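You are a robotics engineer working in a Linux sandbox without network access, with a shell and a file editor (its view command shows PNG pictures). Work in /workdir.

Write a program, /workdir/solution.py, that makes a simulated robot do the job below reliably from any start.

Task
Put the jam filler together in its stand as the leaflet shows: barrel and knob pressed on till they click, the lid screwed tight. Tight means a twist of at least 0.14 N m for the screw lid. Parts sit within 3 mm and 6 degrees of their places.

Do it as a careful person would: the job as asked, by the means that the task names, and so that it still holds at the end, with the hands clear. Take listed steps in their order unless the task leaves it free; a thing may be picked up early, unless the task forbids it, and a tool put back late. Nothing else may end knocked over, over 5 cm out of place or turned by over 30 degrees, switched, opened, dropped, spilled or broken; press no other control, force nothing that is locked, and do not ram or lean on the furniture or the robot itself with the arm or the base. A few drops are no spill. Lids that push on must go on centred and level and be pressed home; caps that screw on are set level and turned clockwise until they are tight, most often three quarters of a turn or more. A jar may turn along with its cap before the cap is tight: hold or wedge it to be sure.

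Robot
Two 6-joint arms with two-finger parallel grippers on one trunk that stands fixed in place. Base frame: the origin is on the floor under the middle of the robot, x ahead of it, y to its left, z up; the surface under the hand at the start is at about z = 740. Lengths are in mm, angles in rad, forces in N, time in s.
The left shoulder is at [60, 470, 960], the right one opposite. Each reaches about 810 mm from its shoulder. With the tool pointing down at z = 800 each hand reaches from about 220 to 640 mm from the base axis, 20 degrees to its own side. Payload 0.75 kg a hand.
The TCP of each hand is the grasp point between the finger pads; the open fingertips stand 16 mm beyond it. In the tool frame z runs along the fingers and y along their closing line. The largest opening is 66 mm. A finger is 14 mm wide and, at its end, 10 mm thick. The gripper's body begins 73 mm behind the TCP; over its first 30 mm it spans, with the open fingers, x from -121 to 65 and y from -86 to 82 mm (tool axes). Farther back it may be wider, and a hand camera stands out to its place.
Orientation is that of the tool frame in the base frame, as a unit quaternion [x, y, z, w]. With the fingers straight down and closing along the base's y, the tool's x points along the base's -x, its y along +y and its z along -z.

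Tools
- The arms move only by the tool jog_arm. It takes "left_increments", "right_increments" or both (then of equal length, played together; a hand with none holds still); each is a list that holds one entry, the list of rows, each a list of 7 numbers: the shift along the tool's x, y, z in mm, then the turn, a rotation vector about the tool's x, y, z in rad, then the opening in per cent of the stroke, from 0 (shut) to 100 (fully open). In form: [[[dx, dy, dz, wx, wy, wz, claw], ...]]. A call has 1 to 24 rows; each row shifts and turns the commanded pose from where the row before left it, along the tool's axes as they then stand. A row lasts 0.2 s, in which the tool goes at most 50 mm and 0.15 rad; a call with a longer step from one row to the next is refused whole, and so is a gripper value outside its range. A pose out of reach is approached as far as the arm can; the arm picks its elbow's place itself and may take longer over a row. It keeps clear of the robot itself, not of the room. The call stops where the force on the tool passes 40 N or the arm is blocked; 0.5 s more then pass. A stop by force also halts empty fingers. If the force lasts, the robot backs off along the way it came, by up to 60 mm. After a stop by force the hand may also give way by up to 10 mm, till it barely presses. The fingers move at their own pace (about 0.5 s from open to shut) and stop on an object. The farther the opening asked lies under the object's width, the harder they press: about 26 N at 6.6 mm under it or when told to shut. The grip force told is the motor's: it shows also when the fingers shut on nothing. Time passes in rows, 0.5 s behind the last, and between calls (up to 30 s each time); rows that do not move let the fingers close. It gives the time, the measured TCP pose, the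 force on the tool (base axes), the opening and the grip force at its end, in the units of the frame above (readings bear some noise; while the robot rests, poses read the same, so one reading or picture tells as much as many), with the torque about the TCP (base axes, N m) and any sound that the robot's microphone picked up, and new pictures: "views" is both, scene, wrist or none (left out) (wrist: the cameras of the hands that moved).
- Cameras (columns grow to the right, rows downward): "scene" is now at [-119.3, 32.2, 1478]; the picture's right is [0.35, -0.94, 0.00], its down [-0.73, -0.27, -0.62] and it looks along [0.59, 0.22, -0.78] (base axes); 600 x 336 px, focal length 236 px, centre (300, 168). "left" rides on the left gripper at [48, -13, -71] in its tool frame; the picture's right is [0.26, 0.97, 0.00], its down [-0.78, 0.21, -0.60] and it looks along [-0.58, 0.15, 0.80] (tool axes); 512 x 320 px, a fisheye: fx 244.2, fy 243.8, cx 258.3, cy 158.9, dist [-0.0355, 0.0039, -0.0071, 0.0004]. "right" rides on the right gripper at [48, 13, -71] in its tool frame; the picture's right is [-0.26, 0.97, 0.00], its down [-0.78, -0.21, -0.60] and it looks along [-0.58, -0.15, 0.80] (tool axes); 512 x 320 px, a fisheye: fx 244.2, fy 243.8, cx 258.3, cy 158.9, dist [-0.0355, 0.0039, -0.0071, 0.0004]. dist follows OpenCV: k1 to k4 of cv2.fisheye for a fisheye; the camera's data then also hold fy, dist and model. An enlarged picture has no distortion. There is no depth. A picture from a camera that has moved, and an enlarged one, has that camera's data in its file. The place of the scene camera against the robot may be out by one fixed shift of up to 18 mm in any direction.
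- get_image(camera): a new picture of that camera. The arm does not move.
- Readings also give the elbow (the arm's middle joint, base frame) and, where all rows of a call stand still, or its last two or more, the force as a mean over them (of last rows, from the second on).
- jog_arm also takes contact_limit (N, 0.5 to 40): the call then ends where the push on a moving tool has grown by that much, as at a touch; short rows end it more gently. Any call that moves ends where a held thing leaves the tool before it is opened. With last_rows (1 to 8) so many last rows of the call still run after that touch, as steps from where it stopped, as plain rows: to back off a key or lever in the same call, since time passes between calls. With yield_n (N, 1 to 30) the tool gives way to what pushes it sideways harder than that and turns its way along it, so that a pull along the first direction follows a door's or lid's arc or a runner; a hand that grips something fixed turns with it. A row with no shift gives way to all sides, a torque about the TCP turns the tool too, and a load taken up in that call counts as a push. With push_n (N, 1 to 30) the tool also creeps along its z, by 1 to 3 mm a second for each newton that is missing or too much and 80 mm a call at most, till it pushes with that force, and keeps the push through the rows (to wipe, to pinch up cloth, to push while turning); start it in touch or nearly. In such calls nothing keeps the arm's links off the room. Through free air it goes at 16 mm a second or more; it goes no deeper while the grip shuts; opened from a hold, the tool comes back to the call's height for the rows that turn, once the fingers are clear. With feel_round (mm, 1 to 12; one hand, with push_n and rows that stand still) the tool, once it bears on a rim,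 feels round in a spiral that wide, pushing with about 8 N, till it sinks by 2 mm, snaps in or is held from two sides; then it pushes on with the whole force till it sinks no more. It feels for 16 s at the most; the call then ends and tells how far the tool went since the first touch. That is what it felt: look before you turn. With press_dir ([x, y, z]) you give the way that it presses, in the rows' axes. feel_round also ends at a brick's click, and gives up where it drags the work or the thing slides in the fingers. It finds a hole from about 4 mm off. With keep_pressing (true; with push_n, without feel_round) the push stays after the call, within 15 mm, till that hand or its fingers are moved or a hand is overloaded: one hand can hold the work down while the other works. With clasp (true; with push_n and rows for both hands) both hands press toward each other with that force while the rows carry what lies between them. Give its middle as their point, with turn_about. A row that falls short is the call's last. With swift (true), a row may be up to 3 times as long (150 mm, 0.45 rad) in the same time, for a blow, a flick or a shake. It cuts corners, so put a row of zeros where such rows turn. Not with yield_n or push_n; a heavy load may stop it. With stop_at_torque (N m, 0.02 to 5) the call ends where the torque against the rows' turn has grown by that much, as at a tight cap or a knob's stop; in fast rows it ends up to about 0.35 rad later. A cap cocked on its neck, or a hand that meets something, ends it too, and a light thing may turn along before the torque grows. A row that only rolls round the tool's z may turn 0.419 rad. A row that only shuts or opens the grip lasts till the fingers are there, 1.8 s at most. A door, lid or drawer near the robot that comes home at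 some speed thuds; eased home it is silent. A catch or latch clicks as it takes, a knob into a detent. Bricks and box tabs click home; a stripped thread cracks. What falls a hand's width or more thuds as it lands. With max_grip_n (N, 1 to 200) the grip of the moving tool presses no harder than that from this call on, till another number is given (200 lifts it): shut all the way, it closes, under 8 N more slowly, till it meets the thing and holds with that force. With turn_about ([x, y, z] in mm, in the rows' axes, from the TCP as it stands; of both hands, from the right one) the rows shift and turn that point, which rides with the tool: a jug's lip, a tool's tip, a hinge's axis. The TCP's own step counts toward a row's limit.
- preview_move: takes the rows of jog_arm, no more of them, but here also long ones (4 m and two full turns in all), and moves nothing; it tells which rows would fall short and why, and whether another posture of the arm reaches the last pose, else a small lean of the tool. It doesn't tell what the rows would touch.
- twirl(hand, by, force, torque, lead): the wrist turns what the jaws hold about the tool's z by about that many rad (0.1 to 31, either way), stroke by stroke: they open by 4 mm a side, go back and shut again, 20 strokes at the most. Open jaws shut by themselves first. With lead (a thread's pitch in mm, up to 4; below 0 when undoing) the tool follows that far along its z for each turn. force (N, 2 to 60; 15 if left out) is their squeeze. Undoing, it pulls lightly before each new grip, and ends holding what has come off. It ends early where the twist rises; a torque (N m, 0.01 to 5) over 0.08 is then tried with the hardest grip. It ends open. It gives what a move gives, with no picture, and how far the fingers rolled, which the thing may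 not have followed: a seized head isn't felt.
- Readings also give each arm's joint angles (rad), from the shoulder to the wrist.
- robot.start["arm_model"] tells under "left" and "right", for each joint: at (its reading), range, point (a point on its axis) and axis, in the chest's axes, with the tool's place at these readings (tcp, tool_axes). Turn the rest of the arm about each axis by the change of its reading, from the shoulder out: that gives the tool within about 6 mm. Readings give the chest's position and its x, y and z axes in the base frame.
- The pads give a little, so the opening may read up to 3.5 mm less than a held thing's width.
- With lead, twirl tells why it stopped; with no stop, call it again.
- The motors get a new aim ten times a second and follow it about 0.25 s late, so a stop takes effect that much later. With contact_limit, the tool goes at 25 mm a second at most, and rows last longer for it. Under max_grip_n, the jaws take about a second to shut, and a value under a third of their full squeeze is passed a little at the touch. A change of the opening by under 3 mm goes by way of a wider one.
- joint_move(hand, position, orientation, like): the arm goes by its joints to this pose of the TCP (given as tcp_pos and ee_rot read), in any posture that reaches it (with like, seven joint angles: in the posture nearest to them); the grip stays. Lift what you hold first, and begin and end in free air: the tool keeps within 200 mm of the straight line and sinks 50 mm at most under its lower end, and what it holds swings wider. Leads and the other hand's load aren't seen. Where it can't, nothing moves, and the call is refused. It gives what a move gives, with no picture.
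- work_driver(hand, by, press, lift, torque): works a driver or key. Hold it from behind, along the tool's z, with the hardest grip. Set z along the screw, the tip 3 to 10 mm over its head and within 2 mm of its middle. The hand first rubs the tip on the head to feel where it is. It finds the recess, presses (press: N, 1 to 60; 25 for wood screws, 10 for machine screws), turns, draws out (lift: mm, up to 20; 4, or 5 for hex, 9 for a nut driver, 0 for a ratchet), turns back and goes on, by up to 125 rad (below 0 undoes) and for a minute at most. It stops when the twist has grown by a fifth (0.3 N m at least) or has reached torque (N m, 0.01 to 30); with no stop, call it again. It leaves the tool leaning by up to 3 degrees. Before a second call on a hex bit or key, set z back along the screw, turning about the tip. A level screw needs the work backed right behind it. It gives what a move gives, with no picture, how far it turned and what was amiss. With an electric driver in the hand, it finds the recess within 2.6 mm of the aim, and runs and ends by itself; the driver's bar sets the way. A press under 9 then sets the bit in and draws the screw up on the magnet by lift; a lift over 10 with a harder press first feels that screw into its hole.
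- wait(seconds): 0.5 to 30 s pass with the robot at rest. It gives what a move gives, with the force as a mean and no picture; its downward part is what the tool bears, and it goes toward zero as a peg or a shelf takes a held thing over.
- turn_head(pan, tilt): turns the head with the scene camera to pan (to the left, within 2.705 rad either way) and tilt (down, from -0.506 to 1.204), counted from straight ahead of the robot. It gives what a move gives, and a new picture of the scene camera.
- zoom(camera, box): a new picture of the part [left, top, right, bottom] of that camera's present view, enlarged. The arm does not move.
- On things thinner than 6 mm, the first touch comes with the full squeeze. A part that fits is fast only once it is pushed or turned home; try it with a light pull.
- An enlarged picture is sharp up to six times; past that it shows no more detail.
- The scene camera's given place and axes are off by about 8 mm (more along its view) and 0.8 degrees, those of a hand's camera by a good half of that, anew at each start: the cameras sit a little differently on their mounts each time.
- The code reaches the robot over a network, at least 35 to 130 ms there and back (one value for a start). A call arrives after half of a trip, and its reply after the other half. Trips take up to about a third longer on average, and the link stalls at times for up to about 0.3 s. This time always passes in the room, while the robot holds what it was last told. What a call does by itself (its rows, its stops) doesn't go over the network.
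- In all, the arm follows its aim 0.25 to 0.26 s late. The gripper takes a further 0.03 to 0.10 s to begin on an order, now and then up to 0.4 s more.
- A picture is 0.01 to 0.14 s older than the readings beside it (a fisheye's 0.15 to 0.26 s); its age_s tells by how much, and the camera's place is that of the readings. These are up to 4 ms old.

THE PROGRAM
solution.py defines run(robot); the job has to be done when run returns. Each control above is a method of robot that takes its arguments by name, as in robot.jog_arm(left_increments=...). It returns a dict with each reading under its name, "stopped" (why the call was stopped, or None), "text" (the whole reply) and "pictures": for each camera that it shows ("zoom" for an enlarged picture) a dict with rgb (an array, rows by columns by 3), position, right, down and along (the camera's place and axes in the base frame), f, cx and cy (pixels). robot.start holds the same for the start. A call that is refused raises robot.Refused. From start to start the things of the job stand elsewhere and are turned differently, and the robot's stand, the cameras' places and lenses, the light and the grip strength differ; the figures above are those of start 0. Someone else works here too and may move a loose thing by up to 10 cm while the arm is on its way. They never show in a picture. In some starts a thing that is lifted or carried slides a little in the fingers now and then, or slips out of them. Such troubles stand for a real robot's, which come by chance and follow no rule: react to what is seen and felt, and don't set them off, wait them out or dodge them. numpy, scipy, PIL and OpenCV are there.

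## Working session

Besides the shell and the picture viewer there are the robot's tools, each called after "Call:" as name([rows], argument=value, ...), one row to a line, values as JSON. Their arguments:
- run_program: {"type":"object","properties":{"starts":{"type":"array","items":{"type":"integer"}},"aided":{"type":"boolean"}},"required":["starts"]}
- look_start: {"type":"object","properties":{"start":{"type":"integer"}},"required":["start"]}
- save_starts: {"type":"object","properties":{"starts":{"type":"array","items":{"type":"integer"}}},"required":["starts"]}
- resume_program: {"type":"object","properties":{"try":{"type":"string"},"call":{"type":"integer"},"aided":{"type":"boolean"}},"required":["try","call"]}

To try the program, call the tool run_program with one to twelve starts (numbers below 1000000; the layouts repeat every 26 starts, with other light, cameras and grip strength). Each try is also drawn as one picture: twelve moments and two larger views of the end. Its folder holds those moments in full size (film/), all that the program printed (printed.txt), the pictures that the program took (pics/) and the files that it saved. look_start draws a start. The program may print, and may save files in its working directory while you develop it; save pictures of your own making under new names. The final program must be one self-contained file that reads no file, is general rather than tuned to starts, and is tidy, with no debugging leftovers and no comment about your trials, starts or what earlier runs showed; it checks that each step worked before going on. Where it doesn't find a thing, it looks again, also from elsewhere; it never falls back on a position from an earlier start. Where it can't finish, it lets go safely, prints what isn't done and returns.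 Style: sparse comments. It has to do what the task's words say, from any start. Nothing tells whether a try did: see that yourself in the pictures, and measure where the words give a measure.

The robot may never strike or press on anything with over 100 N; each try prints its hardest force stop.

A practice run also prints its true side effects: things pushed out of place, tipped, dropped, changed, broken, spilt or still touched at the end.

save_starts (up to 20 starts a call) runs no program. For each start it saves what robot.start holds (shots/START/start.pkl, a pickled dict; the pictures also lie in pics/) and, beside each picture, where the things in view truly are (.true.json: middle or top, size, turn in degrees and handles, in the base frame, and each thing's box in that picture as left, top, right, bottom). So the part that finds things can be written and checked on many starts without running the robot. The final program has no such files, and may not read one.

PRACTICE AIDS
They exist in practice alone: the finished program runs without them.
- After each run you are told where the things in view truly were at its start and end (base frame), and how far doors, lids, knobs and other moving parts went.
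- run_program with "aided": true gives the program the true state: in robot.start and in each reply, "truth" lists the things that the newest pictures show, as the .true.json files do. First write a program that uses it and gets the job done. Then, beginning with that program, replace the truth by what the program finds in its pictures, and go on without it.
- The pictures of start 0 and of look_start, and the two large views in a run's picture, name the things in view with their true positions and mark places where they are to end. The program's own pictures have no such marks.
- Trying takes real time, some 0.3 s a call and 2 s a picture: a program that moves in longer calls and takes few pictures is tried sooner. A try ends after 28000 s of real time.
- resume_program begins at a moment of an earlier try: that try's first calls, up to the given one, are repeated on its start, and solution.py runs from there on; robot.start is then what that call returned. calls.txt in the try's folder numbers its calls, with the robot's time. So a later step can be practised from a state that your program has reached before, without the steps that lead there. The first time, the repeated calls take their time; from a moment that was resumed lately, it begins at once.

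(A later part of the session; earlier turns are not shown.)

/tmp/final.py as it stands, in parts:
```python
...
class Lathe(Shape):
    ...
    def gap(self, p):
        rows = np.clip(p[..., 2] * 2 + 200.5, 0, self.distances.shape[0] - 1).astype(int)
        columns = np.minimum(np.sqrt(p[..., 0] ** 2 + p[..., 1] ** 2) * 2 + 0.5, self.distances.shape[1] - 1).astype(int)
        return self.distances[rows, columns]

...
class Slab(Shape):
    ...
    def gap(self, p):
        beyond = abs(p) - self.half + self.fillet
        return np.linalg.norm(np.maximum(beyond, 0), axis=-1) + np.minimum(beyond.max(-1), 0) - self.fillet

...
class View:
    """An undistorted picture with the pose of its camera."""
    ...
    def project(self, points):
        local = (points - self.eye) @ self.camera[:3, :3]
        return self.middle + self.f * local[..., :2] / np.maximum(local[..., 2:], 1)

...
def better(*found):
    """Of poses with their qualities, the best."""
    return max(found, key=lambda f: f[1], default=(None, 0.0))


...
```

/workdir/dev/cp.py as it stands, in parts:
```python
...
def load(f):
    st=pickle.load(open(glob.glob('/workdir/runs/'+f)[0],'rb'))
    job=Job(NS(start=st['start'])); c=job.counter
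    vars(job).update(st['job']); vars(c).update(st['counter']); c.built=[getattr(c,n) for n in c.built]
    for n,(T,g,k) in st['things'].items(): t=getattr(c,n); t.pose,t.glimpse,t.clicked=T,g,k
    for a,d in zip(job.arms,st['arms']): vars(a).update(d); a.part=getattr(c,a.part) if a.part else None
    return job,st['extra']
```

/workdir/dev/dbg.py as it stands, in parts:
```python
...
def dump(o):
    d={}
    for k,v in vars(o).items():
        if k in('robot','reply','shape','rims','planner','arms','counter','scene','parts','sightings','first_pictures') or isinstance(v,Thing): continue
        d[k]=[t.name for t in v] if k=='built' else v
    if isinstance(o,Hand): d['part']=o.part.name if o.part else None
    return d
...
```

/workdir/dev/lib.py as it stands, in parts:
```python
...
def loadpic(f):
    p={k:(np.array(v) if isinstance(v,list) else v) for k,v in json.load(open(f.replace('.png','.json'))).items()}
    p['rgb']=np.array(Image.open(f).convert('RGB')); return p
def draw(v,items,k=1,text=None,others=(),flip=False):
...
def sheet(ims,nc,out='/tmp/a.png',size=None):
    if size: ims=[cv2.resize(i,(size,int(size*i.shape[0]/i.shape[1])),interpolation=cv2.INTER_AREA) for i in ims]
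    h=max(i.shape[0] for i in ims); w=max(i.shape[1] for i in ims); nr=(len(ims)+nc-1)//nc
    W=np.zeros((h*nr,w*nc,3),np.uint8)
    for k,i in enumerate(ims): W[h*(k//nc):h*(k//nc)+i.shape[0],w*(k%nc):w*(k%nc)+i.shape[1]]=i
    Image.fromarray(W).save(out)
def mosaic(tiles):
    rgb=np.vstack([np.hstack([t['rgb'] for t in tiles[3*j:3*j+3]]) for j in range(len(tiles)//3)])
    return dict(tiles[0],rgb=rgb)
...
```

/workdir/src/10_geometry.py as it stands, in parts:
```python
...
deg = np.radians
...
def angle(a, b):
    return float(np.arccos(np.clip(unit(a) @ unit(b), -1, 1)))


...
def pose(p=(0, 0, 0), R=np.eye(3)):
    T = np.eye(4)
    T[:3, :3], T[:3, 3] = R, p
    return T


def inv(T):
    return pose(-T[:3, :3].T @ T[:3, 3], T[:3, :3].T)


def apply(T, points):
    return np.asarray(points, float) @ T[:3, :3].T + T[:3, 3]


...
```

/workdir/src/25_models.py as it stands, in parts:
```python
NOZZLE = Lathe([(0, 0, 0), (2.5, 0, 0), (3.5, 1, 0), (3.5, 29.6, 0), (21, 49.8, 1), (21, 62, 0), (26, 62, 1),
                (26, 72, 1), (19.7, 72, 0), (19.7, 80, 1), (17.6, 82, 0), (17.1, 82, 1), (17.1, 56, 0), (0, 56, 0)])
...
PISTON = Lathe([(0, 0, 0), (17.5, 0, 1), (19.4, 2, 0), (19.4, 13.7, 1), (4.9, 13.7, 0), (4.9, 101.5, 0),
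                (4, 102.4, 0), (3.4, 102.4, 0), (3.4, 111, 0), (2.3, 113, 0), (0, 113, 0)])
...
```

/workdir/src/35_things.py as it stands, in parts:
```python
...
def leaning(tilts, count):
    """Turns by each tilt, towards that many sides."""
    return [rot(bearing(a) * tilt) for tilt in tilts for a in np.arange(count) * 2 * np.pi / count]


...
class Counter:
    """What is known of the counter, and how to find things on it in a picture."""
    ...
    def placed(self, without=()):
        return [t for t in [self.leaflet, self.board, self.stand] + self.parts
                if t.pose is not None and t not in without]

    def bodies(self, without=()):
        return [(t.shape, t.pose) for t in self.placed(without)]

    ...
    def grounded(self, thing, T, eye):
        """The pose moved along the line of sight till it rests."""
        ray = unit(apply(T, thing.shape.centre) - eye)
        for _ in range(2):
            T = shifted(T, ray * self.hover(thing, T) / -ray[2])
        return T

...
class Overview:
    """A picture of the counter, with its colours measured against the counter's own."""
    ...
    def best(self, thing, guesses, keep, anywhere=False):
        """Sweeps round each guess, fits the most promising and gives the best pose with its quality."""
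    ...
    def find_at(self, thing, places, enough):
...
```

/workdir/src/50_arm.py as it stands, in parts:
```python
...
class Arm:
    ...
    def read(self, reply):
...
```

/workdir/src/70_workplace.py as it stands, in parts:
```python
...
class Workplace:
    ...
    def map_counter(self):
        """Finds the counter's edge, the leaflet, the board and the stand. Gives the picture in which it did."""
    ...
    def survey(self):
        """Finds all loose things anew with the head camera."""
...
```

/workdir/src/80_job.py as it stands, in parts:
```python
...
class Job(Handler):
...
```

View /tmp/a.png

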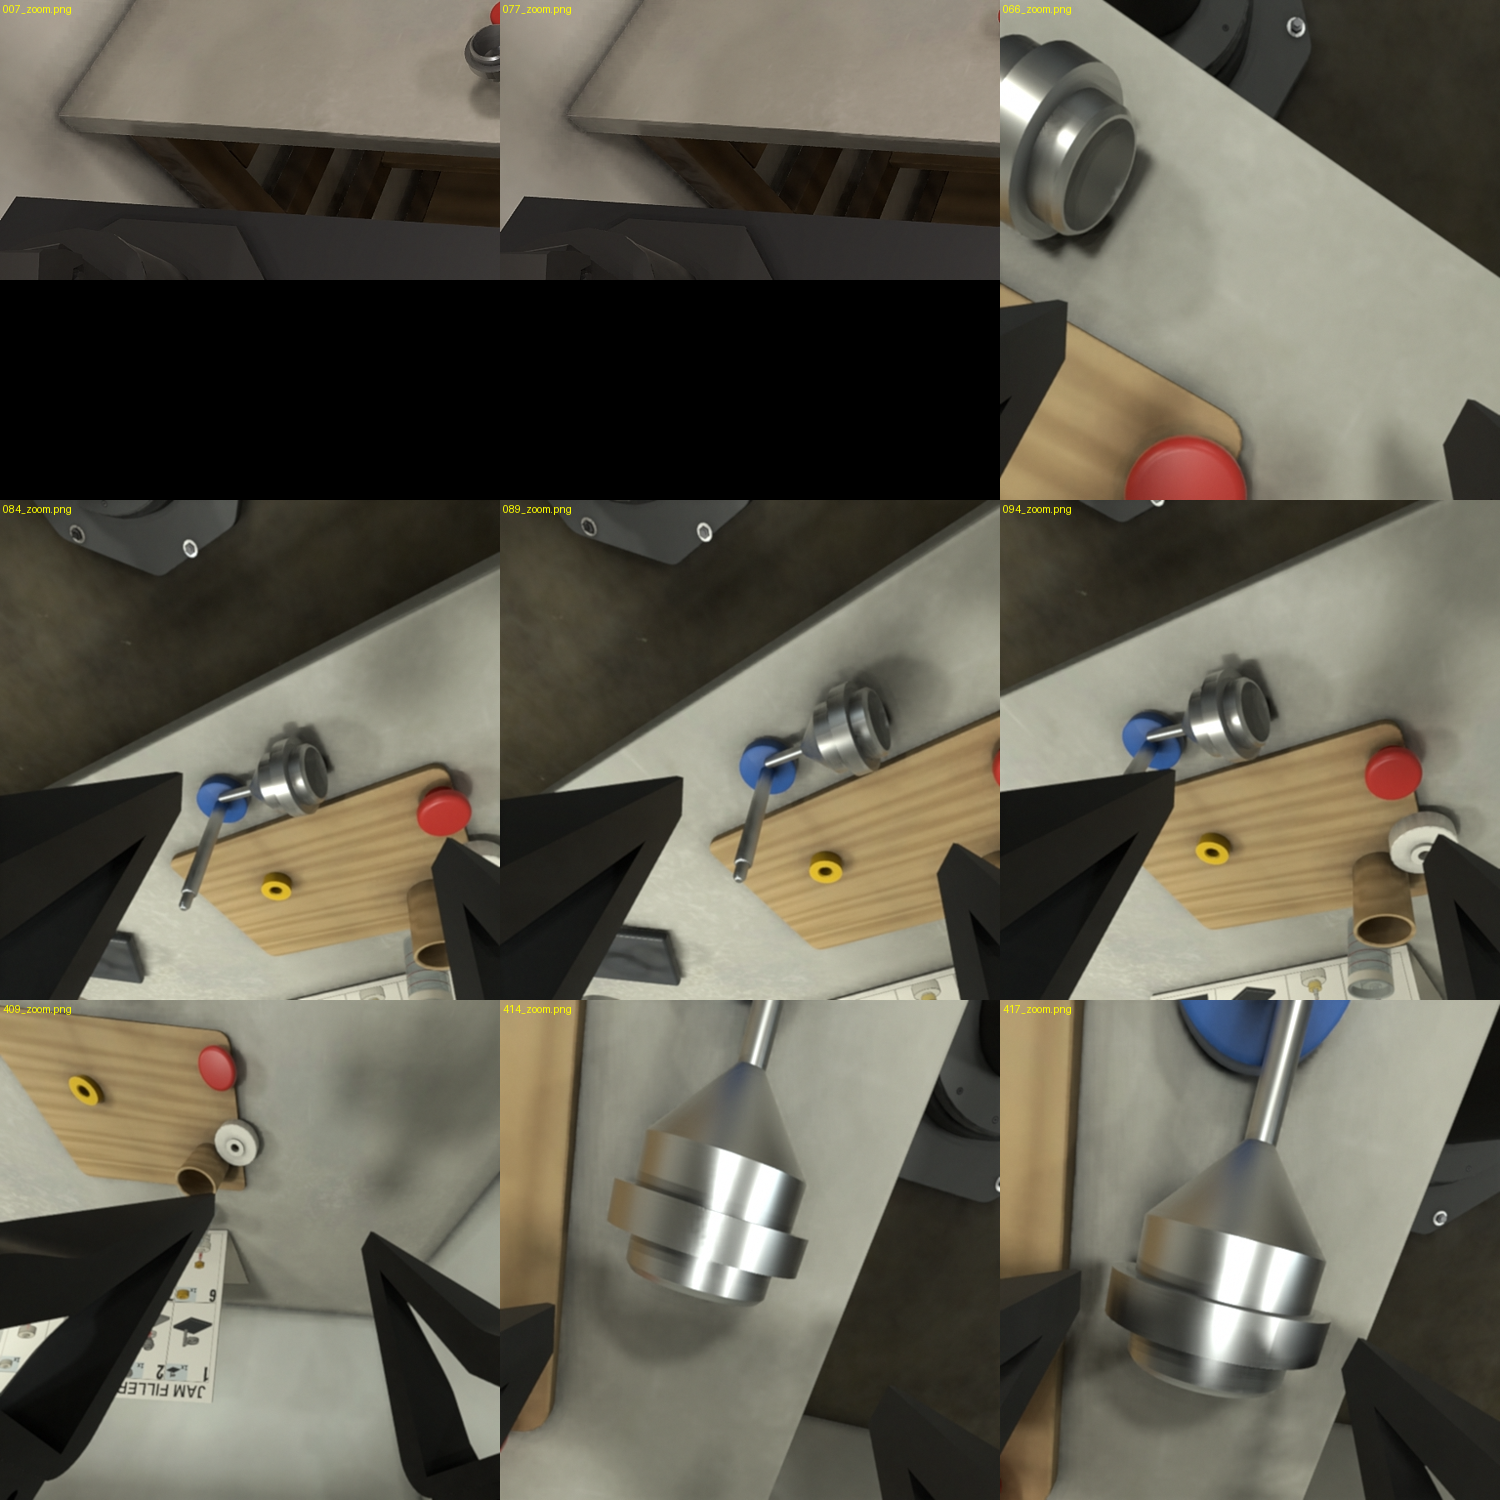

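```bash
cd /workdir && cat dev/lib.py; cat dev/surveys.py; cat runs/054_start251/pics/074_zoom.json | head -c 900; echo; cat dev/t37.py | head -40
```

```text
import glob,pickle,json,sys,time
from PIL import Image
for _f in sorted(glob.glob('/workdir/src/*.py')): exec(compile(open(_f).read(),_f,'exec'))
np.set_printoptions(precision=2,suppress=True,linewidth=170)
def loadpic(f):
    p={k:(np.array(v) if isinstance(v,list) else v) for k,v in json.load(open(f.replace('.png','.json'))).items()}
    p['rgb']=np.array(Image.open(f).convert('RGB')); return p
def draw(v,items,k=1,text=None,others=(),flip=False):
    im=cv2.resize(v.rgb.astype(np.uint8),None,fx=k,fy=k,interpolation=cv2.INTER_CUBIC)
    for s,T in items:
        P,px,n,l=v.outline(s,T,max(1.3,s.reach/35),others)
        if len(P)==0: continue
        o,w=v.nearest_edges(px,n,l,1.2,1.0)
        for p,ww in zip(px,w): cv2.circle(im,tuple(np.round(((p+0.5)*k-0.5)*16).astype(int)),14,(0,255,0) if ww>0.3 else (255,0,255),-1,cv2.LINE_AA,4)
    if flip: im=np.ascontiguousarray(im[::-1,::-1])
    if text: cv2.putText(im,text,(3,14),0,0.5,(255,255,0),1,cv2.LINE_AA)
    return im
def sheet(ims,nc,out='/tmp/a.png',size=None):
    if size: ims=[cv2.resize(i,(size,int(size*i.shape[0]/i.shape[1])),interpolation=cv2.INTER_AREA) for i in ims]
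    h=max(i.shape[0] for i in ims); w=max(i.shape[1] for i in ims); nr=(len(ims)+nc-1)//nc
    W=np.zeros((h*nr,w*nc,3),np.uint8)
    for k,i in enumerate(ims): W[h*(k//nc):h*(k//nc)+i.shape[0],w*(k%nc):w*(k%nc)+i.shape[1]]=i
    Image.fromarray(W).save(out)
def mosaic(tiles):
    rgb=np.vstack([np.hstack([t['rgb'] for t in tiles[3*j:3*j+3]]) for j in range(len(tiles)//3)])
    return dict(tiles[0],rgb=rgb)
def head(s):
    f=glob.glob(f'/workdir/runs/01[23]_start{s}/head.pkl')[0]
    p,tiles,tr,_=pickle.load(open(f,'rb')); tr=[t for c in ('scene','left','right') for t in json.load(open(f'/workdir/shots/{s}/pics/000_{c}.true.json'))['things']]+tr+(_ or [])
    return mosaic(tiles),{t['name']:t for t in tr},p
HEADS=[s for s in range(26) if s not in (15,24)]
import sys,glob,pickle
print(*[int(f[-7:-4]) for f in sorted(glob.glob(f'/workdir/runs/{sys.argv[1].replace("_","_start")}/s*.pkl')) if pickle.load(open(f,'rb'))[3].startswith(sys.argv[2] if len(sys.argv)>2 else 'survey')])
{"position": [-112.4, 4.9, 1479.5], "right": [0.0515, -0.9987, 0.0], "down": [-0.7704, -0.0397, -0.6363], "along": [0.6355, 0.0328, -0.7714], "f": 1137.9, "cx": 1003.2, "cy": 321.6, "age_s": 0.123}
exec(open('/workdir/dev/lib.py').read())
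import re,os
last=[None]
def log(*a,**k): last[0]=a[0]
for f in sorted(glob.glob('runs/04[0-9]*/log.txt')+glob.glob('runs/038*/log.txt'))[int(sys.argv[1])::2]:
    L=open(f).read().split('\n'); d=os.path.dirname(f); c=Counter(); n=0
    for i,l in enumerate(L[:-1]):
        m=re.match(r' (sight|inspect) knob (\S+) .* tilt (\S+)',l); s=re.search(r'\[s(\d+)\]',L[i+1])
        if not m or not s or float(m[2])<0.45: continue
        n+=1
        if n>14: break
        pic,cam,ex,text=pickle.load(open(f'{d}/s{int(s[1]):03d}.pkl','rb')); v=View(pic,cam); oth=[(fingers(ex[2]),ex[1])]
        if ex[0][2,3]>880:
            c.built=c.parts[:5]; oth.append((c.assembly(),ex[0]@pose(-Z*207)))
        T,q=v.find(KNOB,ex[0],12,oth,slack=(25,0.15))
        if q<0.45: continue
        c.knob.righted(v,T,oth); w=last[0].split()
        print(f'{float(w[5])-float(w[3]):.2f}',d[5:],s[1],m[1],w[3],w[5],f'tilt {np.degrees(angle(T[:3,2],Z)):.0f} z {T[2,3]:.0f}',flush=True)
```

```bash
cd /workdir && cat src/20_shapes.py src/25_models.py src/30_view.py
```

```text
# ---------------------------------------------------------------- shapes

class Shape:
    def hides(self, points, eye):
        """Which of the points this shape hides from the eye (both in its own frame)."""
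        rays = unit(eye - points)
        middle = ((self.centre - points) * rays).sum(1)
        miss = np.linalg.norm(points + middle[:, None] * rays - self.centre, axis=1)
        near = np.flatnonzero((miss < self.reach) & (middle > -self.reach))
        steps = middle[near, None] + np.arange(-self.reach, self.reach, max(0.8, self.reach / 40))
        probes = np.float32(points[near, None]) + np.float32(steps[..., None]) * np.float32(rays[near, None])
        hidden = np.zeros(len(points), bool)
        hidden[near] = (self.holds(probes) & (steps > 0.8)).any(1)
        return hidden


class Lathe(Shape):
    """A body of revolution about z. Profile rows: radius, height, whether the corner shows."""

    def __init__(self, profile, bands=(), lines=()):
        self.profile = np.array(profile, float)
        self.bands, self.lines = bands, lines
        r, z = self.profile[:, 0], self.profile[:, 1]
        self.radius, self.height = r.max(), z.max()
        self.centre = Z * (z.min() + z.max()) / 2
        self.reach = np.hypot(r, z - self.centre[2]).max()
        side = np.roll(self.profile[:, :2], -1, 0) - self.profile[:, :2]
        self.normals = unit(side[:, ::-1] * [1, -1])
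        section = np.zeros((int(self.height * 8) + 4, int(self.radius * 8) + 4), np.uint8)
        cv2.fillPoly(section, [np.round(self.profile[:, :2] * 8 + [0, 1]).astype(np.int32)], 1)
        self.section = cv2.erode(section, np.ones((5, 5), np.uint8)) > 0
        solid = np.maximum.accumulate(section[1:-2:4, ::-1], 1)[:, ::-1][:, ::4]
        outside = np.pad(1 - solid, ((200, 200), (0, 200)), constant_values=1)
        self.distances = cv2.distanceTransform(outside, cv2.DIST_L2, cv2.DIST_MASK_PRECISE) / 2

    def gap(self, p):
        rows = np.clip(p[..., 2] * 2 + 200.5, 0, self.distances.shape[0] - 1).astype(int)
        columns = np.minimum(np.sqrt(p[..., 0] ** 2 + p[..., 1] ** 2) * 2 + 0.5, self.distances.shape[1] - 1).astype(int)
        return self.distances[rows, columns]

    def rims(self):
        """Points round every corner of the profile."""
        return np.array([r * bearing(a) + Z * z for r, z, _ in self.profile for a in deg(np.arange(0, 360, 15))])

    def holds(self, p):
        rows = np.clip(p[..., 2] * 8 + 1.5, 0, self.section.shape[0] - 1).astype(int)
        columns = np.minimum(np.sqrt(p[..., 0] ** 2 + p[..., 1] ** 2) * 8 + 0.5, self.section.shape[1] - 1).astype(int)
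        return self.section[rows, columns]

    def edges(self, eye, step):
        """Points, tangents and 'is a painted line' of what shows as an edge from the eye."""
        out = []
        far, towards = np.hypot(eye[0], eye[1]) + 1e-9, np.arctan2(eye[1], eye[0])

        def circle(r, z):
            count = max(8, int(2 * np.pi * r / step))
            a = towards + np.arange(count) * (2 * np.pi / count)
            radial = np.array([np.cos(a), np.sin(a), 0 * a]).T
            return radial * r + Z * z, radial[:, [1, 0, 2]] * [-1, 1, 0], radial

        for i, (r, z, shows) in enumerate(self.profile):
            if r > 0:
                p, t, radial = circle(r, z)
                before, after = ((unit(eye - p) * (radial * n[0] + Z * n[1])).sum(1)
                                 for n in self.normals[[i - 1, i]])
                keep = (before * after < 0) | ((shows > 0) & (before > 0) & (after > 0))
                out.append((p[keep], t[keep], 0))
            r1, z1 = self.profile[(i + 1) % len(self.profile), :2]
            nr, nz = self.normals[i]
            if nr > 0.1 and abs(c := (r * nr + (z - eye[2]) * nz) / (nr * far)) < 1:
                count = max(1, round(np.hypot(r1 - r, z1 - z) / step))
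                s = (np.arange(count)[:, None] + 0.5) / count
                for radial in (bearing(towards + np.arccos(c)), bearing(towards - np.arccos(c))):
                    a, b = radial * r + Z * z, radial * r1 + Z * z1
                    out.append((a + s * (b - a), np.tile(unit(b - a), (count, 1)), 0))
        for kind, circles in enumerate((self.bands, self.lines)):
            for r, z in circles:
                p, t, radial = circle(r, z)
                keep = (unit(eye - p) * radial).sum(1) > 0.1
                out.append((p[keep], t[keep], kind))
        return (np.vstack([o[0] for o in out]), np.vstack([o[1] for o in out]),
                np.concatenate([np.full(len(o[0]), bool(o[2])) for o in out]))


class Slab(Shape):
    """A box with rounded edges; it shows by its contour."""

    def __init__(self, size, fillet, corner=0.0):
        self.half, self.fillet, self.corner = np.array(size) / 2, fillet, corner
        self.centre, self.reach = np.zeros(3), norm(self.half)

    def gap(self, p):
        beyond = abs(p) - self.half + self.fillet
        return np.linalg.norm(np.maximum(beyond, 0), axis=-1) + np.minimum(beyond.max(-1), 0) - self.fillet

    def holds(self, p):
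        return self.gap(p) < -0.3

    def edges(self, eye, step):
        points, tangents = [], []
        core = self.half - self.fillet
        for i in range(3):
            span = core[i] - self.corner
            s = np.arange(-span + step / 2, span, step)[:, None]
            for signs in ((1, 1), (1, -1), (-1, 1), (-1, -1)):
                outward = np.insert(signs, i, 0)
                along = np.eye(3)[i]
                n = unit(np.cross(along, eye - core * outward))
                n *= np.sign(n @ outward)
                if (n * outward).min() >= 0:
                    points.append(core * outward + n * self.fillet + s * along)
                    tangents.append(np.tile(along, (len(s), 1)))
        points = np.vstack(points + [np.zeros((0, 3))])
        return points, np.vstack(tangents + [points[:0]]), np.zeros(len(points), bool)


class Sheet(Slab):
    """A slab that is thin along x."""

    def hides(self, points, eye):
        share = eye[0] / (eye[0] - points[:, 0] + 1e-9)
        crossing = eye + share[:, None] * (points - eye)
        return (share > 0) & (share < 1) & (abs(crossing[:, 1:]) < self.half[1:] + 2).all(1) & (abs(points[:, 0]) > 2)


class Taper(Shape):
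    """A convex body between two rectangles (x0, x1, y0, y1, z); its contour shows, but not at the second."""

    def __init__(self, *ends):
        corners = np.array([[(x0, y0, z), (x1, y0, z), (x1, y1, z), (x0, y1, z)] for x0, x1, y0, y1, z in ends], float)
        self.centre = corners.mean((0, 1))
        self.reach = np.linalg.norm(corners - self.centre, axis=2).max()
        tip, root = corners
        normals = unit(np.vstack([np.cross(np.roll(tip, -1, 0) - tip, root - tip), Z, Z]))
        self.anchors = np.vstack([tip, tip[0], root[0]])
        self.normals = normals * np.sign(((self.anchors - self.centre) * normals).sum(1))[:, None]
        self.creases = ([(tip[i], root[i], i - 1 + 4 * (i == 0), i) for i in range(4)]
                        + [(tip[i], tip[(i + 1) % 4], i, 4) for i in range(4)])

    def hides(self, points, eye):
        depth = (self.anchors * self.normals).sum(1) - points @ self.normals.T - 0.05
        rate = (eye - points) @ self.normals.T
        crossing = depth / np.where(rate == 0, 1e-9, rate)
        return np.where(rate < 0, crossing, 0).max(1).clip(0) < np.where(rate >= 0, crossing, 1).min(1)

    def edges(self, eye, step):
        facing = ((eye - self.anchors) * self.normals).sum(1) > 0
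        points, tangents = [], []
        for a, b, i, j in self.creases:
            if facing[i] != facing[j]:
                count = round(norm(b - a) / step)
                points += [a + (b - a) * (k + 0.5) / count for k in range(count)]
                tangents += [unit(b - a)] * count
        return np.reshape(points, (-1, 3)), np.reshape(tangents, (-1, 3)), np.zeros(len(points), bool)


class Group(Shape):
    """Shapes fixed to each other, as (shape, pose) pairs."""

    def __init__(self, members, centre):
        self.members, self.centre = members, np.array(centre, float)
        self.reach = max(norm(apply(T, s.centre) - self.centre) + s.reach for s, T in members)

    def gap(self, p):
        return np.min([s.gap(apply(inv(T), p)) for s, T in self.members], 0)

    def hides(self, points, eye):
        return np.any([s.hides(apply(inv(T), points), apply(inv(T), eye)) for s, T in self.members], 0)

    def edges(self, eye, step):
        found = [(s.edges(apply(inv(T), eye), step), T) for s, T in self.members]
        return (np.vstack([apply(T, e[0]) for e, T in found]),
                np.vstack([e[1] @ T[:3, :3].T for e, T in found]),
                np.concatenate([e[2] for e, _ in found]))


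NOZZLE = Lathe([(0, 0, 0), (2.5, 0, 0), (3.5, 1, 0), (3.5, 29.6, 0), (21, 49.8, 1), (21, 62, 0), (26, 62, 1),
                (26, 72, 1), (19.7, 72, 0), (19.7, 80, 1), (17.6, 82, 0), (17.1, 82, 1), (17.1, 56, 0), (0, 56, 0)])
BARREL = Lathe([(20, 1.5, 0), (21.5, 0, 0), (23, 0, 1), (23, 80, 1), (21, 80, 0), (20, 79, 1)],
               bands=[(23, 67.9)], lines=[(23.1, 22.3 + 12 * i) for i in range(4)])
PISTON = Lathe([(0, 0, 0), (17.5, 0, 1), (19.4, 2, 0), (19.4, 13.7, 1), (4.9, 13.7, 0), (4.9, 101.5, 0),
                (4, 102.4, 0), (3.4, 102.4, 0), (3.4, 111, 0), (2.3, 113, 0), (0, 113, 0)])
LID = Lathe([(24.3, 0, 1), (27, 0, 1), (27, 17, 1), (11, 17, 0), (11, 22, 1), (5.6, 22, 1), (5.6, 14.3, 1),
             (7.3, 14.5, 1), (23.3, 14.5, 0), (23.3, 1.1, 0)])
COLLAR = Lathe([(5.6, 1.2, 1), (6.9, 0, 1), (14, 0, 1), (14, 12, 1), (6.9, 12, 1), (5.6, 10.8, 1)])
KNOB = Lathe([(3.7, 0, 1), (12, 0, 1), (12, 14.2, 0), (18.5, 14.2, 0), (19, 14.7, 0), (19, 20.1, 0), (18.1, 22.2, 0),
              (15.9, 23, 0), (0, 23, 0), (0, 12, 0), (3.7, 12, 0)])
RING = Lathe([(22, 0, 1), (29, 0, 1), (29, 14, 1), (22.8, 14, 1), (22, 13, 0)])
POST = Lathe([(0, 0, 0), (7, 0, 0), (7, 72, 0), (6, 73, 1), (0, 73, 0)])
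STAND = Group([(RING, pose((0, 0, 71))), (POST, pose((0, 60.2, 12))),
               (Slab((120, 135, 10.4), 3), pose((0, 12.3, 7.2))), (Slab((11.8, 30, 10.6), 1.5), pose((0, 42, 77.7)))],
              (0, 10, 42))

CUP = Lathe([(0, 0, 0), (25, 0, 1), (25, 66, 1), (22, 66, 1), (22, 3, 0), (0, 3, 0)])
CUP_PLACE = pose((45, 85, 9))
BOARD = Group([(Slab((190, 260, 9), 1, 8), pose((0, 0, 4.5))), (Slab((189.4, 259.4, 0.2), 0.1, 9), pose(8.7 * Z)),
               (CUP, CUP_PLACE)], (0, 0, 9))
LEAFLET = Group([(Sheet((3, 420, 297), 1), pose(R=rot(Y * deg(30))) @ pose((1.5, 0, 150)))], (0, 0, 0))
PLATFORM = Group([(Slab((400, 1400, 400), 26), pose((-4, 0, 656)))]
                 + [(Slab((270, 270, 500), 134), pose((60, y, 830))) for y in (-470, 470)], (0, 0, 830))


def fingertips(opening):
    return Group([(Taper((-1.85, 8.45, s * opening / 2, s * (opening / 2 + 1.35), 16),
                         (-10.7, 14, s * (opening / 2 + 2.25), s * (opening / 2 + 13.4), -12)), pose())
                  for s in (1, -1)], (0, 0, 5))


def fingers(opening):
    """Both fingers down to their roots, a little oversize: what they may hide from the hand's camera."""
    ends = [((-2.7, 9.5, -0.5, 2, 16.5), (-24, 24, 3, 32, -52)), ((-22, 33, 1, 32, -46), (-22, 35, 1, 32, -68))]
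    return Group([(Taper(*[(x0, x1, s * (opening / 2 + y0), s * (opening / 2 + y1), z) for x0, x1, y0, y1, z in e]),
                   pose()) for e in ends for s in (1, -1)], (0, 0, -25))


def hand_balls(opening):
    """The gripper as balls (x, y, z, radius) in the tool's frame; the fingers come first."""
    finger = [(3, 4, 10, 6), (2, 6, 0, 8), (1, 8, -12, 11), (0, 12, -28, 16), (0, 17, -48, 22)]
    return np.array([(x, s * (opening / 2 + y), z, r) for x, y, z, r in finger for s in (1, -1)]
                    + [(0, y, -90, 28) for y in (-66, -33, 0, 33, 66)] + [(46, y, -88, 28) for y in (-14, 14)]
                    + [(x, 0, -104, 34) for x in (-38, -68, -98)] + [(0, 0, z, 42) for z in (-130, -165, -200)])


# ---------------------------------------------------------------- pictures

FAINT = 0.012


class View:
    """An undistorted picture with the pose of its camera."""

    def __init__(self, picture, camera=None):
        self.picture, self.rgb = picture, picture["rgb"].astype(np.float32)
        self.f, self.middle = picture["f"], np.array([picture["cx"], picture["cy"]]) - 0.5
        self.camera = camera_pose(picture) if camera is None else camera
        self.eye = self.camera[:3, 3]
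        self.size = np.array(self.rgb.shape[1::-1])
        self.log = np.log(self.rgb + 25)
        self.cache = {}

    def project(self, points):
        local = (points - self.eye) @ self.camera[:3, :3]
        return self.middle + self.f * local[..., :2] / np.maximum(local[..., 2:], 1)

    def ray(self, pixel):
        return unit(self.camera[:3, :3] @ np.append((pixel - self.middle) / self.f, 1))

    def scale(self, point):
        return self.f / max((point - self.eye) @ self.camera[:3, 2], 20)

    def sample(self, image, pixels):
        pixels = pixels.astype(np.float32)
        return cv2.remap(image, pixels[..., 0], pixels[..., 1], cv2.INTER_LINEAR)

    def slopes(self, blur):
        """Colour gradient as a tensor (xx, xy, yy), and the curvature of the green channel likewise."""
        if blur not in self.cache:
            smooth = cv2.GaussianBlur(self.log, (0, 0), blur)
            gx, gy = (cv2.Sobel(smooth, cv2.CV_32F, i, 1 - i, scale=blur / 8) for i in (1, 0))
            green = smooth[..., 1]
            self.cache[blur] = (
                cv2.merge([(gx * gx).mean(2), (gx * gy).mean(2), (gy * gy).mean(2)]),
                cv2.merge([cv2.Sobel(green, cv2.CV_32F, 2 - i, i, scale=blur ** 2 / 4) for i in range(3)]))
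        return self.cache[blur]

    def field(self, shrink):
        """How far edges stand out in each of twelve directions, on a picture shrunk by that factor."""
        if ("field", shrink) not in self.cache:
            xx, xy, yy = cv2.split(self.slopes(1.0 if shrink < 4 else 1.5)[0])
            layers = self.cache["field", shrink] = []
            for c, s, _ in np.float32([bearing(a) for a in np.arange(12) * np.pi / 12]):
                power = np.maximum(5 * (c * c * xx + 2 * c * s * xy + s * s * yy) - 4 * (xx + yy), 0)
                layer = cv2.GaussianBlur(power / (power + FAINT ** 2), (0, 0), 0.45 * shrink)
                layer = cv2.resize(layer, None, fx=1 / shrink, fy=1 / shrink, interpolation=cv2.INTER_LINEAR)
                layers.append(layer - 0.6 * cv2.GaussianBlur(layer, (0, 0), 2.5))
        return self.cache["field", shrink]

    def outline(self, shape, T, step, others=(), beyond=0):
        """The shape's visible edge points, with their pixels and normals in the picture."""
        eye = apply(inv(T), self.eye)
        points, tangents, lines = shape.edges(eye, step)
        keep = ~shape.hides(points, eye)
        points, tangents, lines = apply(T, points[keep]), tangents[keep] @ T[:3, :3].T, lines[keep]
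        pixels = self.project(points)
        keep = ((pixels > 2 - beyond) & (pixels < self.size - 3 + beyond)).all(1)
        for other, at in others:
            keep &= ~other.hides(apply(inv(at), points), apply(inv(at), self.eye))
        normals = unit(self.project(points + 0.2 * tangents) - pixels)[:, ::-1] * [1, -1]
        return points[keep], pixels[keep], normals[keep], lines[keep]

    def sweep(self, shape, T, radius, shrink, others=()):
        """How well the outline matches at each shift of up to radius pixels; and the shifts."""
        step = max(2.0 * shrink / self.scale(apply(T, shape.centre)), shape.reach / 14)
        _, pixels, normals, _ = self.outline(shape, T, step, others, radius)
        r = int(radius / shrink)
        score = np.zeros((2 * r + 1, 2 * r + 1), np.float32)
        if len(pixels) > 8:
            cells = np.round((pixels + 0.5) / shrink - 0.5).astype(int)
            low, size = cells.min(0) - r, np.ptp(cells, axis=0) + 2 * r + 1
            shift = np.float32([[1, 0, -low[0]], [0, 1, -low[1]]])
            patches = np.array([cv2.warpAffine(layer, shift, size.tolist(), flags=cv2.INTER_NEAREST)
                                for layer in self.field(shrink)])
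            directions = np.round(np.arctan2(normals[:, 1], normals[:, 0]) * 12 / np.pi).astype(int) % 12
            x, y = (cells - cells.min(0)).T
            score = sliding_window_view(patches, score.shape, axis=(1, 2))[directions, y, x].mean(0)
        return score, np.arange(-r, r + 1) * shrink

    def nearest_edges(self, pixels, normals, lines, spread, blur):
        """For each outline point: the offset of the likeliest edge along its normal, and a weight."""
        span = int(2.5 * spread) + 2
        offsets = np.arange(-span, span + 1.0)
        probes = pixels[:, None] + offsets[None, :, None] * normals[:, None]
        nx, ny = normals.T
        across = np.c_[nx * nx, 2 * nx * ny, ny * ny][:, None]
        tensor, curvature = (self.sample(image, probes) for image in self.slopes(blur))
        power = (tensor * across).sum(2)
        strength = np.sqrt(np.maximum(power - 4 * (tensor[..., 0] + tensor[..., 2] - power), 0))
        strength[lines] = np.maximum((curvature * across).sum(2)[lines], 0)
        left, here, right = strength[:, :-2], strength[:, 1:-1], strength[:, 2:]
        peak = (here > left) & (here >= right)
        where = offsets[1:-1] + np.where(peak, 0.5 * (right - left) / (2 * here - left - right + 1e-9 + ~peak), 0)
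        weight = peak * here ** 2 / (here ** 2 + FAINT ** 2) * np.exp(-0.5 * (where / spread) ** 2)
        best = (weight * here ** 0.3).argmax(1)
        rows = np.arange(len(best))
        return where[rows, best], weight[rows, best]

    def fit(self, shape, T, others=(), spread=1.5, slack=(20.0, 0.1), prior=None):
        """Draws the outline onto the edges. Gives the pose and the share of the outline that was met.

        spread is the first search width (mm); slack is how far place and turn may be off the prior.
        """
        prior = T if prior is None else prior
        scale = self.scale(apply(T, shape.centre))
        blur = 1.0 if scale < 4.5 else 1.5
        final = 0.9 * blur
        stiffness = 1 / np.concatenate([np.broadcast_to(s, 3) for s in slack]) ** 2
        quality = 0.0
        for width in np.r_[np.geomspace(max(spread * scale, final), final, 8), final, final]:
            points, pixels, normals, lines = self.outline(shape, T, max(1.3, shape.reach / 35), others)
            if len(points) < 12:
                return T, 0.0
            offset, weight = self.nearest_edges(pixels, normals, lines, width, blur)
            by_direction = np.linalg.solve(normals.T @ normals + 1e-3 * np.eye(2), normals.T * weight @ normals)
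            quality = min(weight.mean(), np.linalg.eigvals(by_direction).real.min() + 0.25)
            centre = apply(T, shape.centre)
            pull = np.stack([((self.project(points + 0.1 * e) - pixels) * normals).sum(1) / 0.1 for e in np.eye(3)], 1)
            J = np.c_[pull, np.cross(points - centre, pull)]
            W = weight / (1.5 * width) ** 2
            off = np.r_[apply(prior, shape.centre) - centre, rotvec(prior @ inv(T))]
            move = np.linalg.solve(J.T @ (J * W[:, None]) + np.diag(stiffness), J.T @ (W * offset) + stiffness * off)
            T = shifted(turned(T, rot(move[3:]), centre), move[:3])
        return T, quality

    def find(self, shape, T, radius, others=(), slack=(20.0, 0.1), tries=4):
        """Searches round a guessed pose, by up to radius mm across the view and less along it, then fits."""
        guess, best = T, (T, 0.0)
        for _ in range(3):
            centre = apply(T, shape.centre)
            scale, sight = self.scale(centre), centre - self.eye
            peaks = []
            for depth in (0, -radius / 2.5, radius / 2.5):
                at = shifted(T, unit(sight) * depth)
                score, shifts = self.sweep(shape, at, radius * scale, max(2, round(0.7 * scale)), others)
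                for value, shift in summits(score, shifts, tries):
                    ray, forward = self.ray(self.project(centre) + shift), self.camera[:3, 2]
                    length = (norm(sight) + depth) * (unit(sight) @ forward) / (ray @ forward)
                    peaks.append((value - 0.03 * (depth != 0), shifted(T, self.eye + ray * length - centre)))
            peaks.sort(key=lambda peak: -peak[0])
            best = better(best, *(self.fit(shape, at, others, slack=slack, prior=guess) for _, at in peaks[:tries]))
            shift = apply(best[0], shape.centre) - centre
            if norm(shift) < 3:
                break
            T, radius = shifted(T, shift), min(radius, 12)
        return best

    def search(self, shape, T, radius, turn, others=()):
        """Like find, for a large thing whose turn in the picture is uncertain as well."""
        centre = apply(T, shape.centre)
        scale, sight = self.scale(centre), centre - self.eye
        peaks = []
        for roll in np.arange(-turn, turn + 0.01, deg(3)):
            for stretch in (0.95, 1.0, 1.05):
                at = shifted(turned(T, rot(Z * roll), centre), (stretch - 1) * sight)
                score, shifts = self.sweep(shape, at, radius * scale, max(2, round(3 * scale)), others)
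                for value, shift in summits(score, shifts, 2):
                    ray = self.ray(self.project(centre) + shift)
                    peaks.append((value, turned(at, swing(sight, ray), self.eye)))
        fits = []
        for _, at in sorted(peaks, key=lambda peak: -peak[0])[:5]:
            for spread in (6, 2):
                at, quality = self.fit(shape, at, others, spread, (20, 0.08))
            fits.append((at, quality))
        return better(*fits)


def better(*found):
    """Of poses with their qualities, the best."""
    return max(found, key=lambda f: f[1], default=(None, 0.0))


def camera_pose(picture):
    R = np.array([picture["right"], picture["down"], picture["along"]]).T
    return pose(picture["position"], Rotation.from_matrix(R).as_matrix())


def cloud(centre, radius):
    """Points on a ball."""
    return centre + radius * unit(np.indices((3, 3, 3)).reshape(3, -1).T - 1.0)


def summits(score, shifts, count):
    rows, columns = np.nonzero(score >= cv2.dilate(score, np.ones((5, 5), np.uint8)))
    order = np.argsort(-score[rows, columns])[:count]
    return [(score[rows[i], columns[i]], shifts[[columns[i], rows[i]]]) for i in order]
```

```bash
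cd /workdir && cat > dev/t39.py <<'EOF'
exec(open('/workdir/dev/lib.py').read())
from types import SimpleNamespace
def log(*a,**k):
    if k.get('level',1)==1: print(*a)
def shot(*a,**k): pass
run=sys.argv[1]; firsts=[int(a) for a in sys.argv[2:]]
P=lambda n: loadpic(glob.glob(f'/workdir/runs/{run}/pics/{n:03d}_*.png')[0])
class R:
    start=pickle.load(open('/workdir/shots/235/start.pkl','rb')); Refused=KeyError
    def turn_head(s,**k): s.n=s.next; return {'pictures':{'scene':P(s.n)}}
    def zoom(s,**k): s.n+=1; return {'pictures':{'zoom':P(s.n)}}
r=R(); job=Job(r); job.park=lambda a:None; c=job.counter; job.in_work=c.nozzle
for n in firsts:
    r.next=n; t=time.time(); job.survey(); print('time',time.time()-t)
ov=job.map_counter() if 0 else None
r.next=firsts[-1]; poses=[p.pose for p in c.parts]; ov=job.map_counter()
for p,T in zip(c.parts,poses): p.pose=T
print('changes',job.changes)
c.nozzle.pose=None
free=Counter.is_free
Counter.is_free=lambda *a:True
T,q=ov.find_at(c.nozzle,[(s,45) for s in job.changes[:3]],0.7)
T=c.grounded(c.nozzle,T,ov.view.eye)
print(q,apply(T,NOZZLE.centre),np.degrees(angle(T[:3,2],Z)),'free',free(c,c.nozzle,T,ov.view.eye))
core=apply(T,c.nozzle.core)
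for t in c.placed([c.nozzle]): g=t.shape.gap(apply(inv(t.pose),core)); print(t.name,g.min(),(g<=0).sum(),len(g))
sheet([draw(ov.view,c.bodies()+[(NOZZLE,T)])[150:550,400:1100]],1,size=1400)
EOF
OMP_NUM_THREADS=1 timeout 560 python3 dev/t39.py 054_start251 3 73
```

```text
survey board 0.69 [491.86 215.56 737.57]
survey stand 0.84 [ 498.85 -134.92  729.46]
survey knob 0.70 (array([425.65, 334.67, 760.54]), 0)
survey collar 0.80 (array([458.05, 169.91, 755.14]), 1)
survey piston 0.81 (array([357.87, 182.54, 796.82]), 1)
  lid as is 0.83 flipped 0.45
survey lid 0.83 (array([505.64, 342.98, 760.53]), 1)
survey nozzle 0.72 (array([355.58, 318.46, 781.04]), 1)
  on the stand? 0.31 [ 492.65 -127.37  781.83]
survey barrel 0.65 (array([630.16, 262.53, 780.52]), 1)
time 20.624817371368408
survey board 0.70 [491.91 215.56 737.52]
survey stand 0.83 [ 498.81 -134.92  729.47]
survey knob 0.91 (array([425.79, 334.69, 760.56]), 0)
survey collar 0.80 (array([458.  , 170.  , 755.17]), 1)
survey piston 0.76 (array([357.85, 181.07, 796.81]), 1)
  lid as is 0.84 flipped 0.45
survey lid 0.85 (array([505.63, 342.96, 760.52]), 1)
survey nozzle 0.49 None
  on the stand? 0.33 [ 490.73 -125.62  782.17]
survey barrel 0.64 (array([630.27, 262.56, 780.52]), 1)
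time 70.21895146369934
survey board 0.70 [491.91 215.56 737.52]
survey stand 0.83 [ 498.81 -134.92  729.47]
changes [array([336., 248., 760.]), array([350., 200., 760.]), array([384., 262., 760.]), array([394., 332., 760.]), array([300., 212., 760.])]
0.3563758117589256 [352.27 231.83 758.5 ] 72.53811780646353 free False
leaflet 326.01978603510753 0 68
board 32.97057627544628 0 68
stand 100.0 0 68
barrel 100.0 0 68
piston 0.0 15 68
lid 100.0 0 68
collar 93.521385 0 68
knob 75.5 0 68
```

```bash
cd /workdir && cat > dev/t40.py <<'EOF'
exec(open('/workdir/dev/t39.py').read().split("for n in firsts")[0])
import os
if not os.path.exists('/tmp/t40.pkl'):
    for n in firsts: r.next=n; job.survey()
    pickle.dump(([t.pose for t in [c.leaflet,c.board,c.stand]+c.parts],c.edge,job.changes),open('/tmp/t40.pkl','wb'))
poses,c.edge,changes=pickle.load(open('/tmp/t40.pkl','rb'))
for t,T in zip([c.leaflet,c.board,c.stand]+c.parts,poses): t.pose=T
v=View(mosaic([P(n) for n in range(firsts[-1]+1,firsts[-1]+7)])); ov=Overview(v,c)
free=Counter.is_free
Counter.is_free=lambda *a:True
res=[]
for tilt in range(90,140,8):
    g=[(c.grounded(c.nozzle,pose(np.array([345,250,765.])-R@c.nozzle.heart,R),v.eye),30) for R in leaning(deg([tilt]),60)]
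    T,q=ov.best(c.nozzle,g,6); G=c.grounded(c.nozzle,T,v.eye)
    print(tilt,f'{q:.2f}',apply(G,NOZZLE.centre),np.degrees(angle(T[:3,2],Z)),G[:3,3],free(c,c.nozzle,T,v.eye),free(c,c.nozzle,G,v.eye)); res.append((G,q))
T,q=better(*res)
core=apply(T,c.nozzle.core)
for t in c.placed([c.nozzle]): g=t.shape.gap(apply(inv(t.pose),core)); print(t.name,g.min(),(g<=0).sum(),len(g))
px=v.project(apply(T,NOZZLE.centre)).astype(int)
sheet([draw(v,it,3)[3*(px[1]-110):3*(px[1]+110),3*(px[0]-110):3*(px[0]+130)] for it in ([],[(NOZZLE,T),(PISTON,c.piston.pose)])],2)
EOF
OMP_NUM_THREADS=1 timeout 560 python3 dev/t40.py 054_start251 3 73 | tail -18
```

```text
survey nozzle 0.49 None
  on the stand? 0.33 [ 490.73 -125.62  782.17]
survey barrel 0.64 (array([630.27, 262.56, 780.52]), 1)
90 0.56 [353.72 227.71 762.13] 80.67559239354107 [352.04 187.28 755.48] False True
98 0.37 [348.31 226.17 772.21] 102.86101440685827 [339.18 187.26 781.33] True True
106 0.35 [346.14 226.5  774.54] 108.70176662444841 [333.27 189.86 787.69] True True
114 0.40 [346.27 227.14 774.44] 108.53849027418134 [333.46 190.44 787.47] True True
122 0.37 [344.44 225.35 778.46] 122.75042782678305 [328.71 194.67 800.64] True True
130 0.33 [344.44 233.67 780.7 ] 131.94067398830822 [327.2  208.52 808.1 ] True True
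138 0.33 [342.81 235.93 782.64] 139.98632216446055 [322.9  218.66 814.04] True True
leaflet 324.2041582342909 0 68
board 30.72980461724755 0 68
stand 100.0 0 68
barrel 100.0 0 68
piston 0.5 0 68
lid 100.0 0 68
collar 92.5 0 68
knob 75.5 0 68
```

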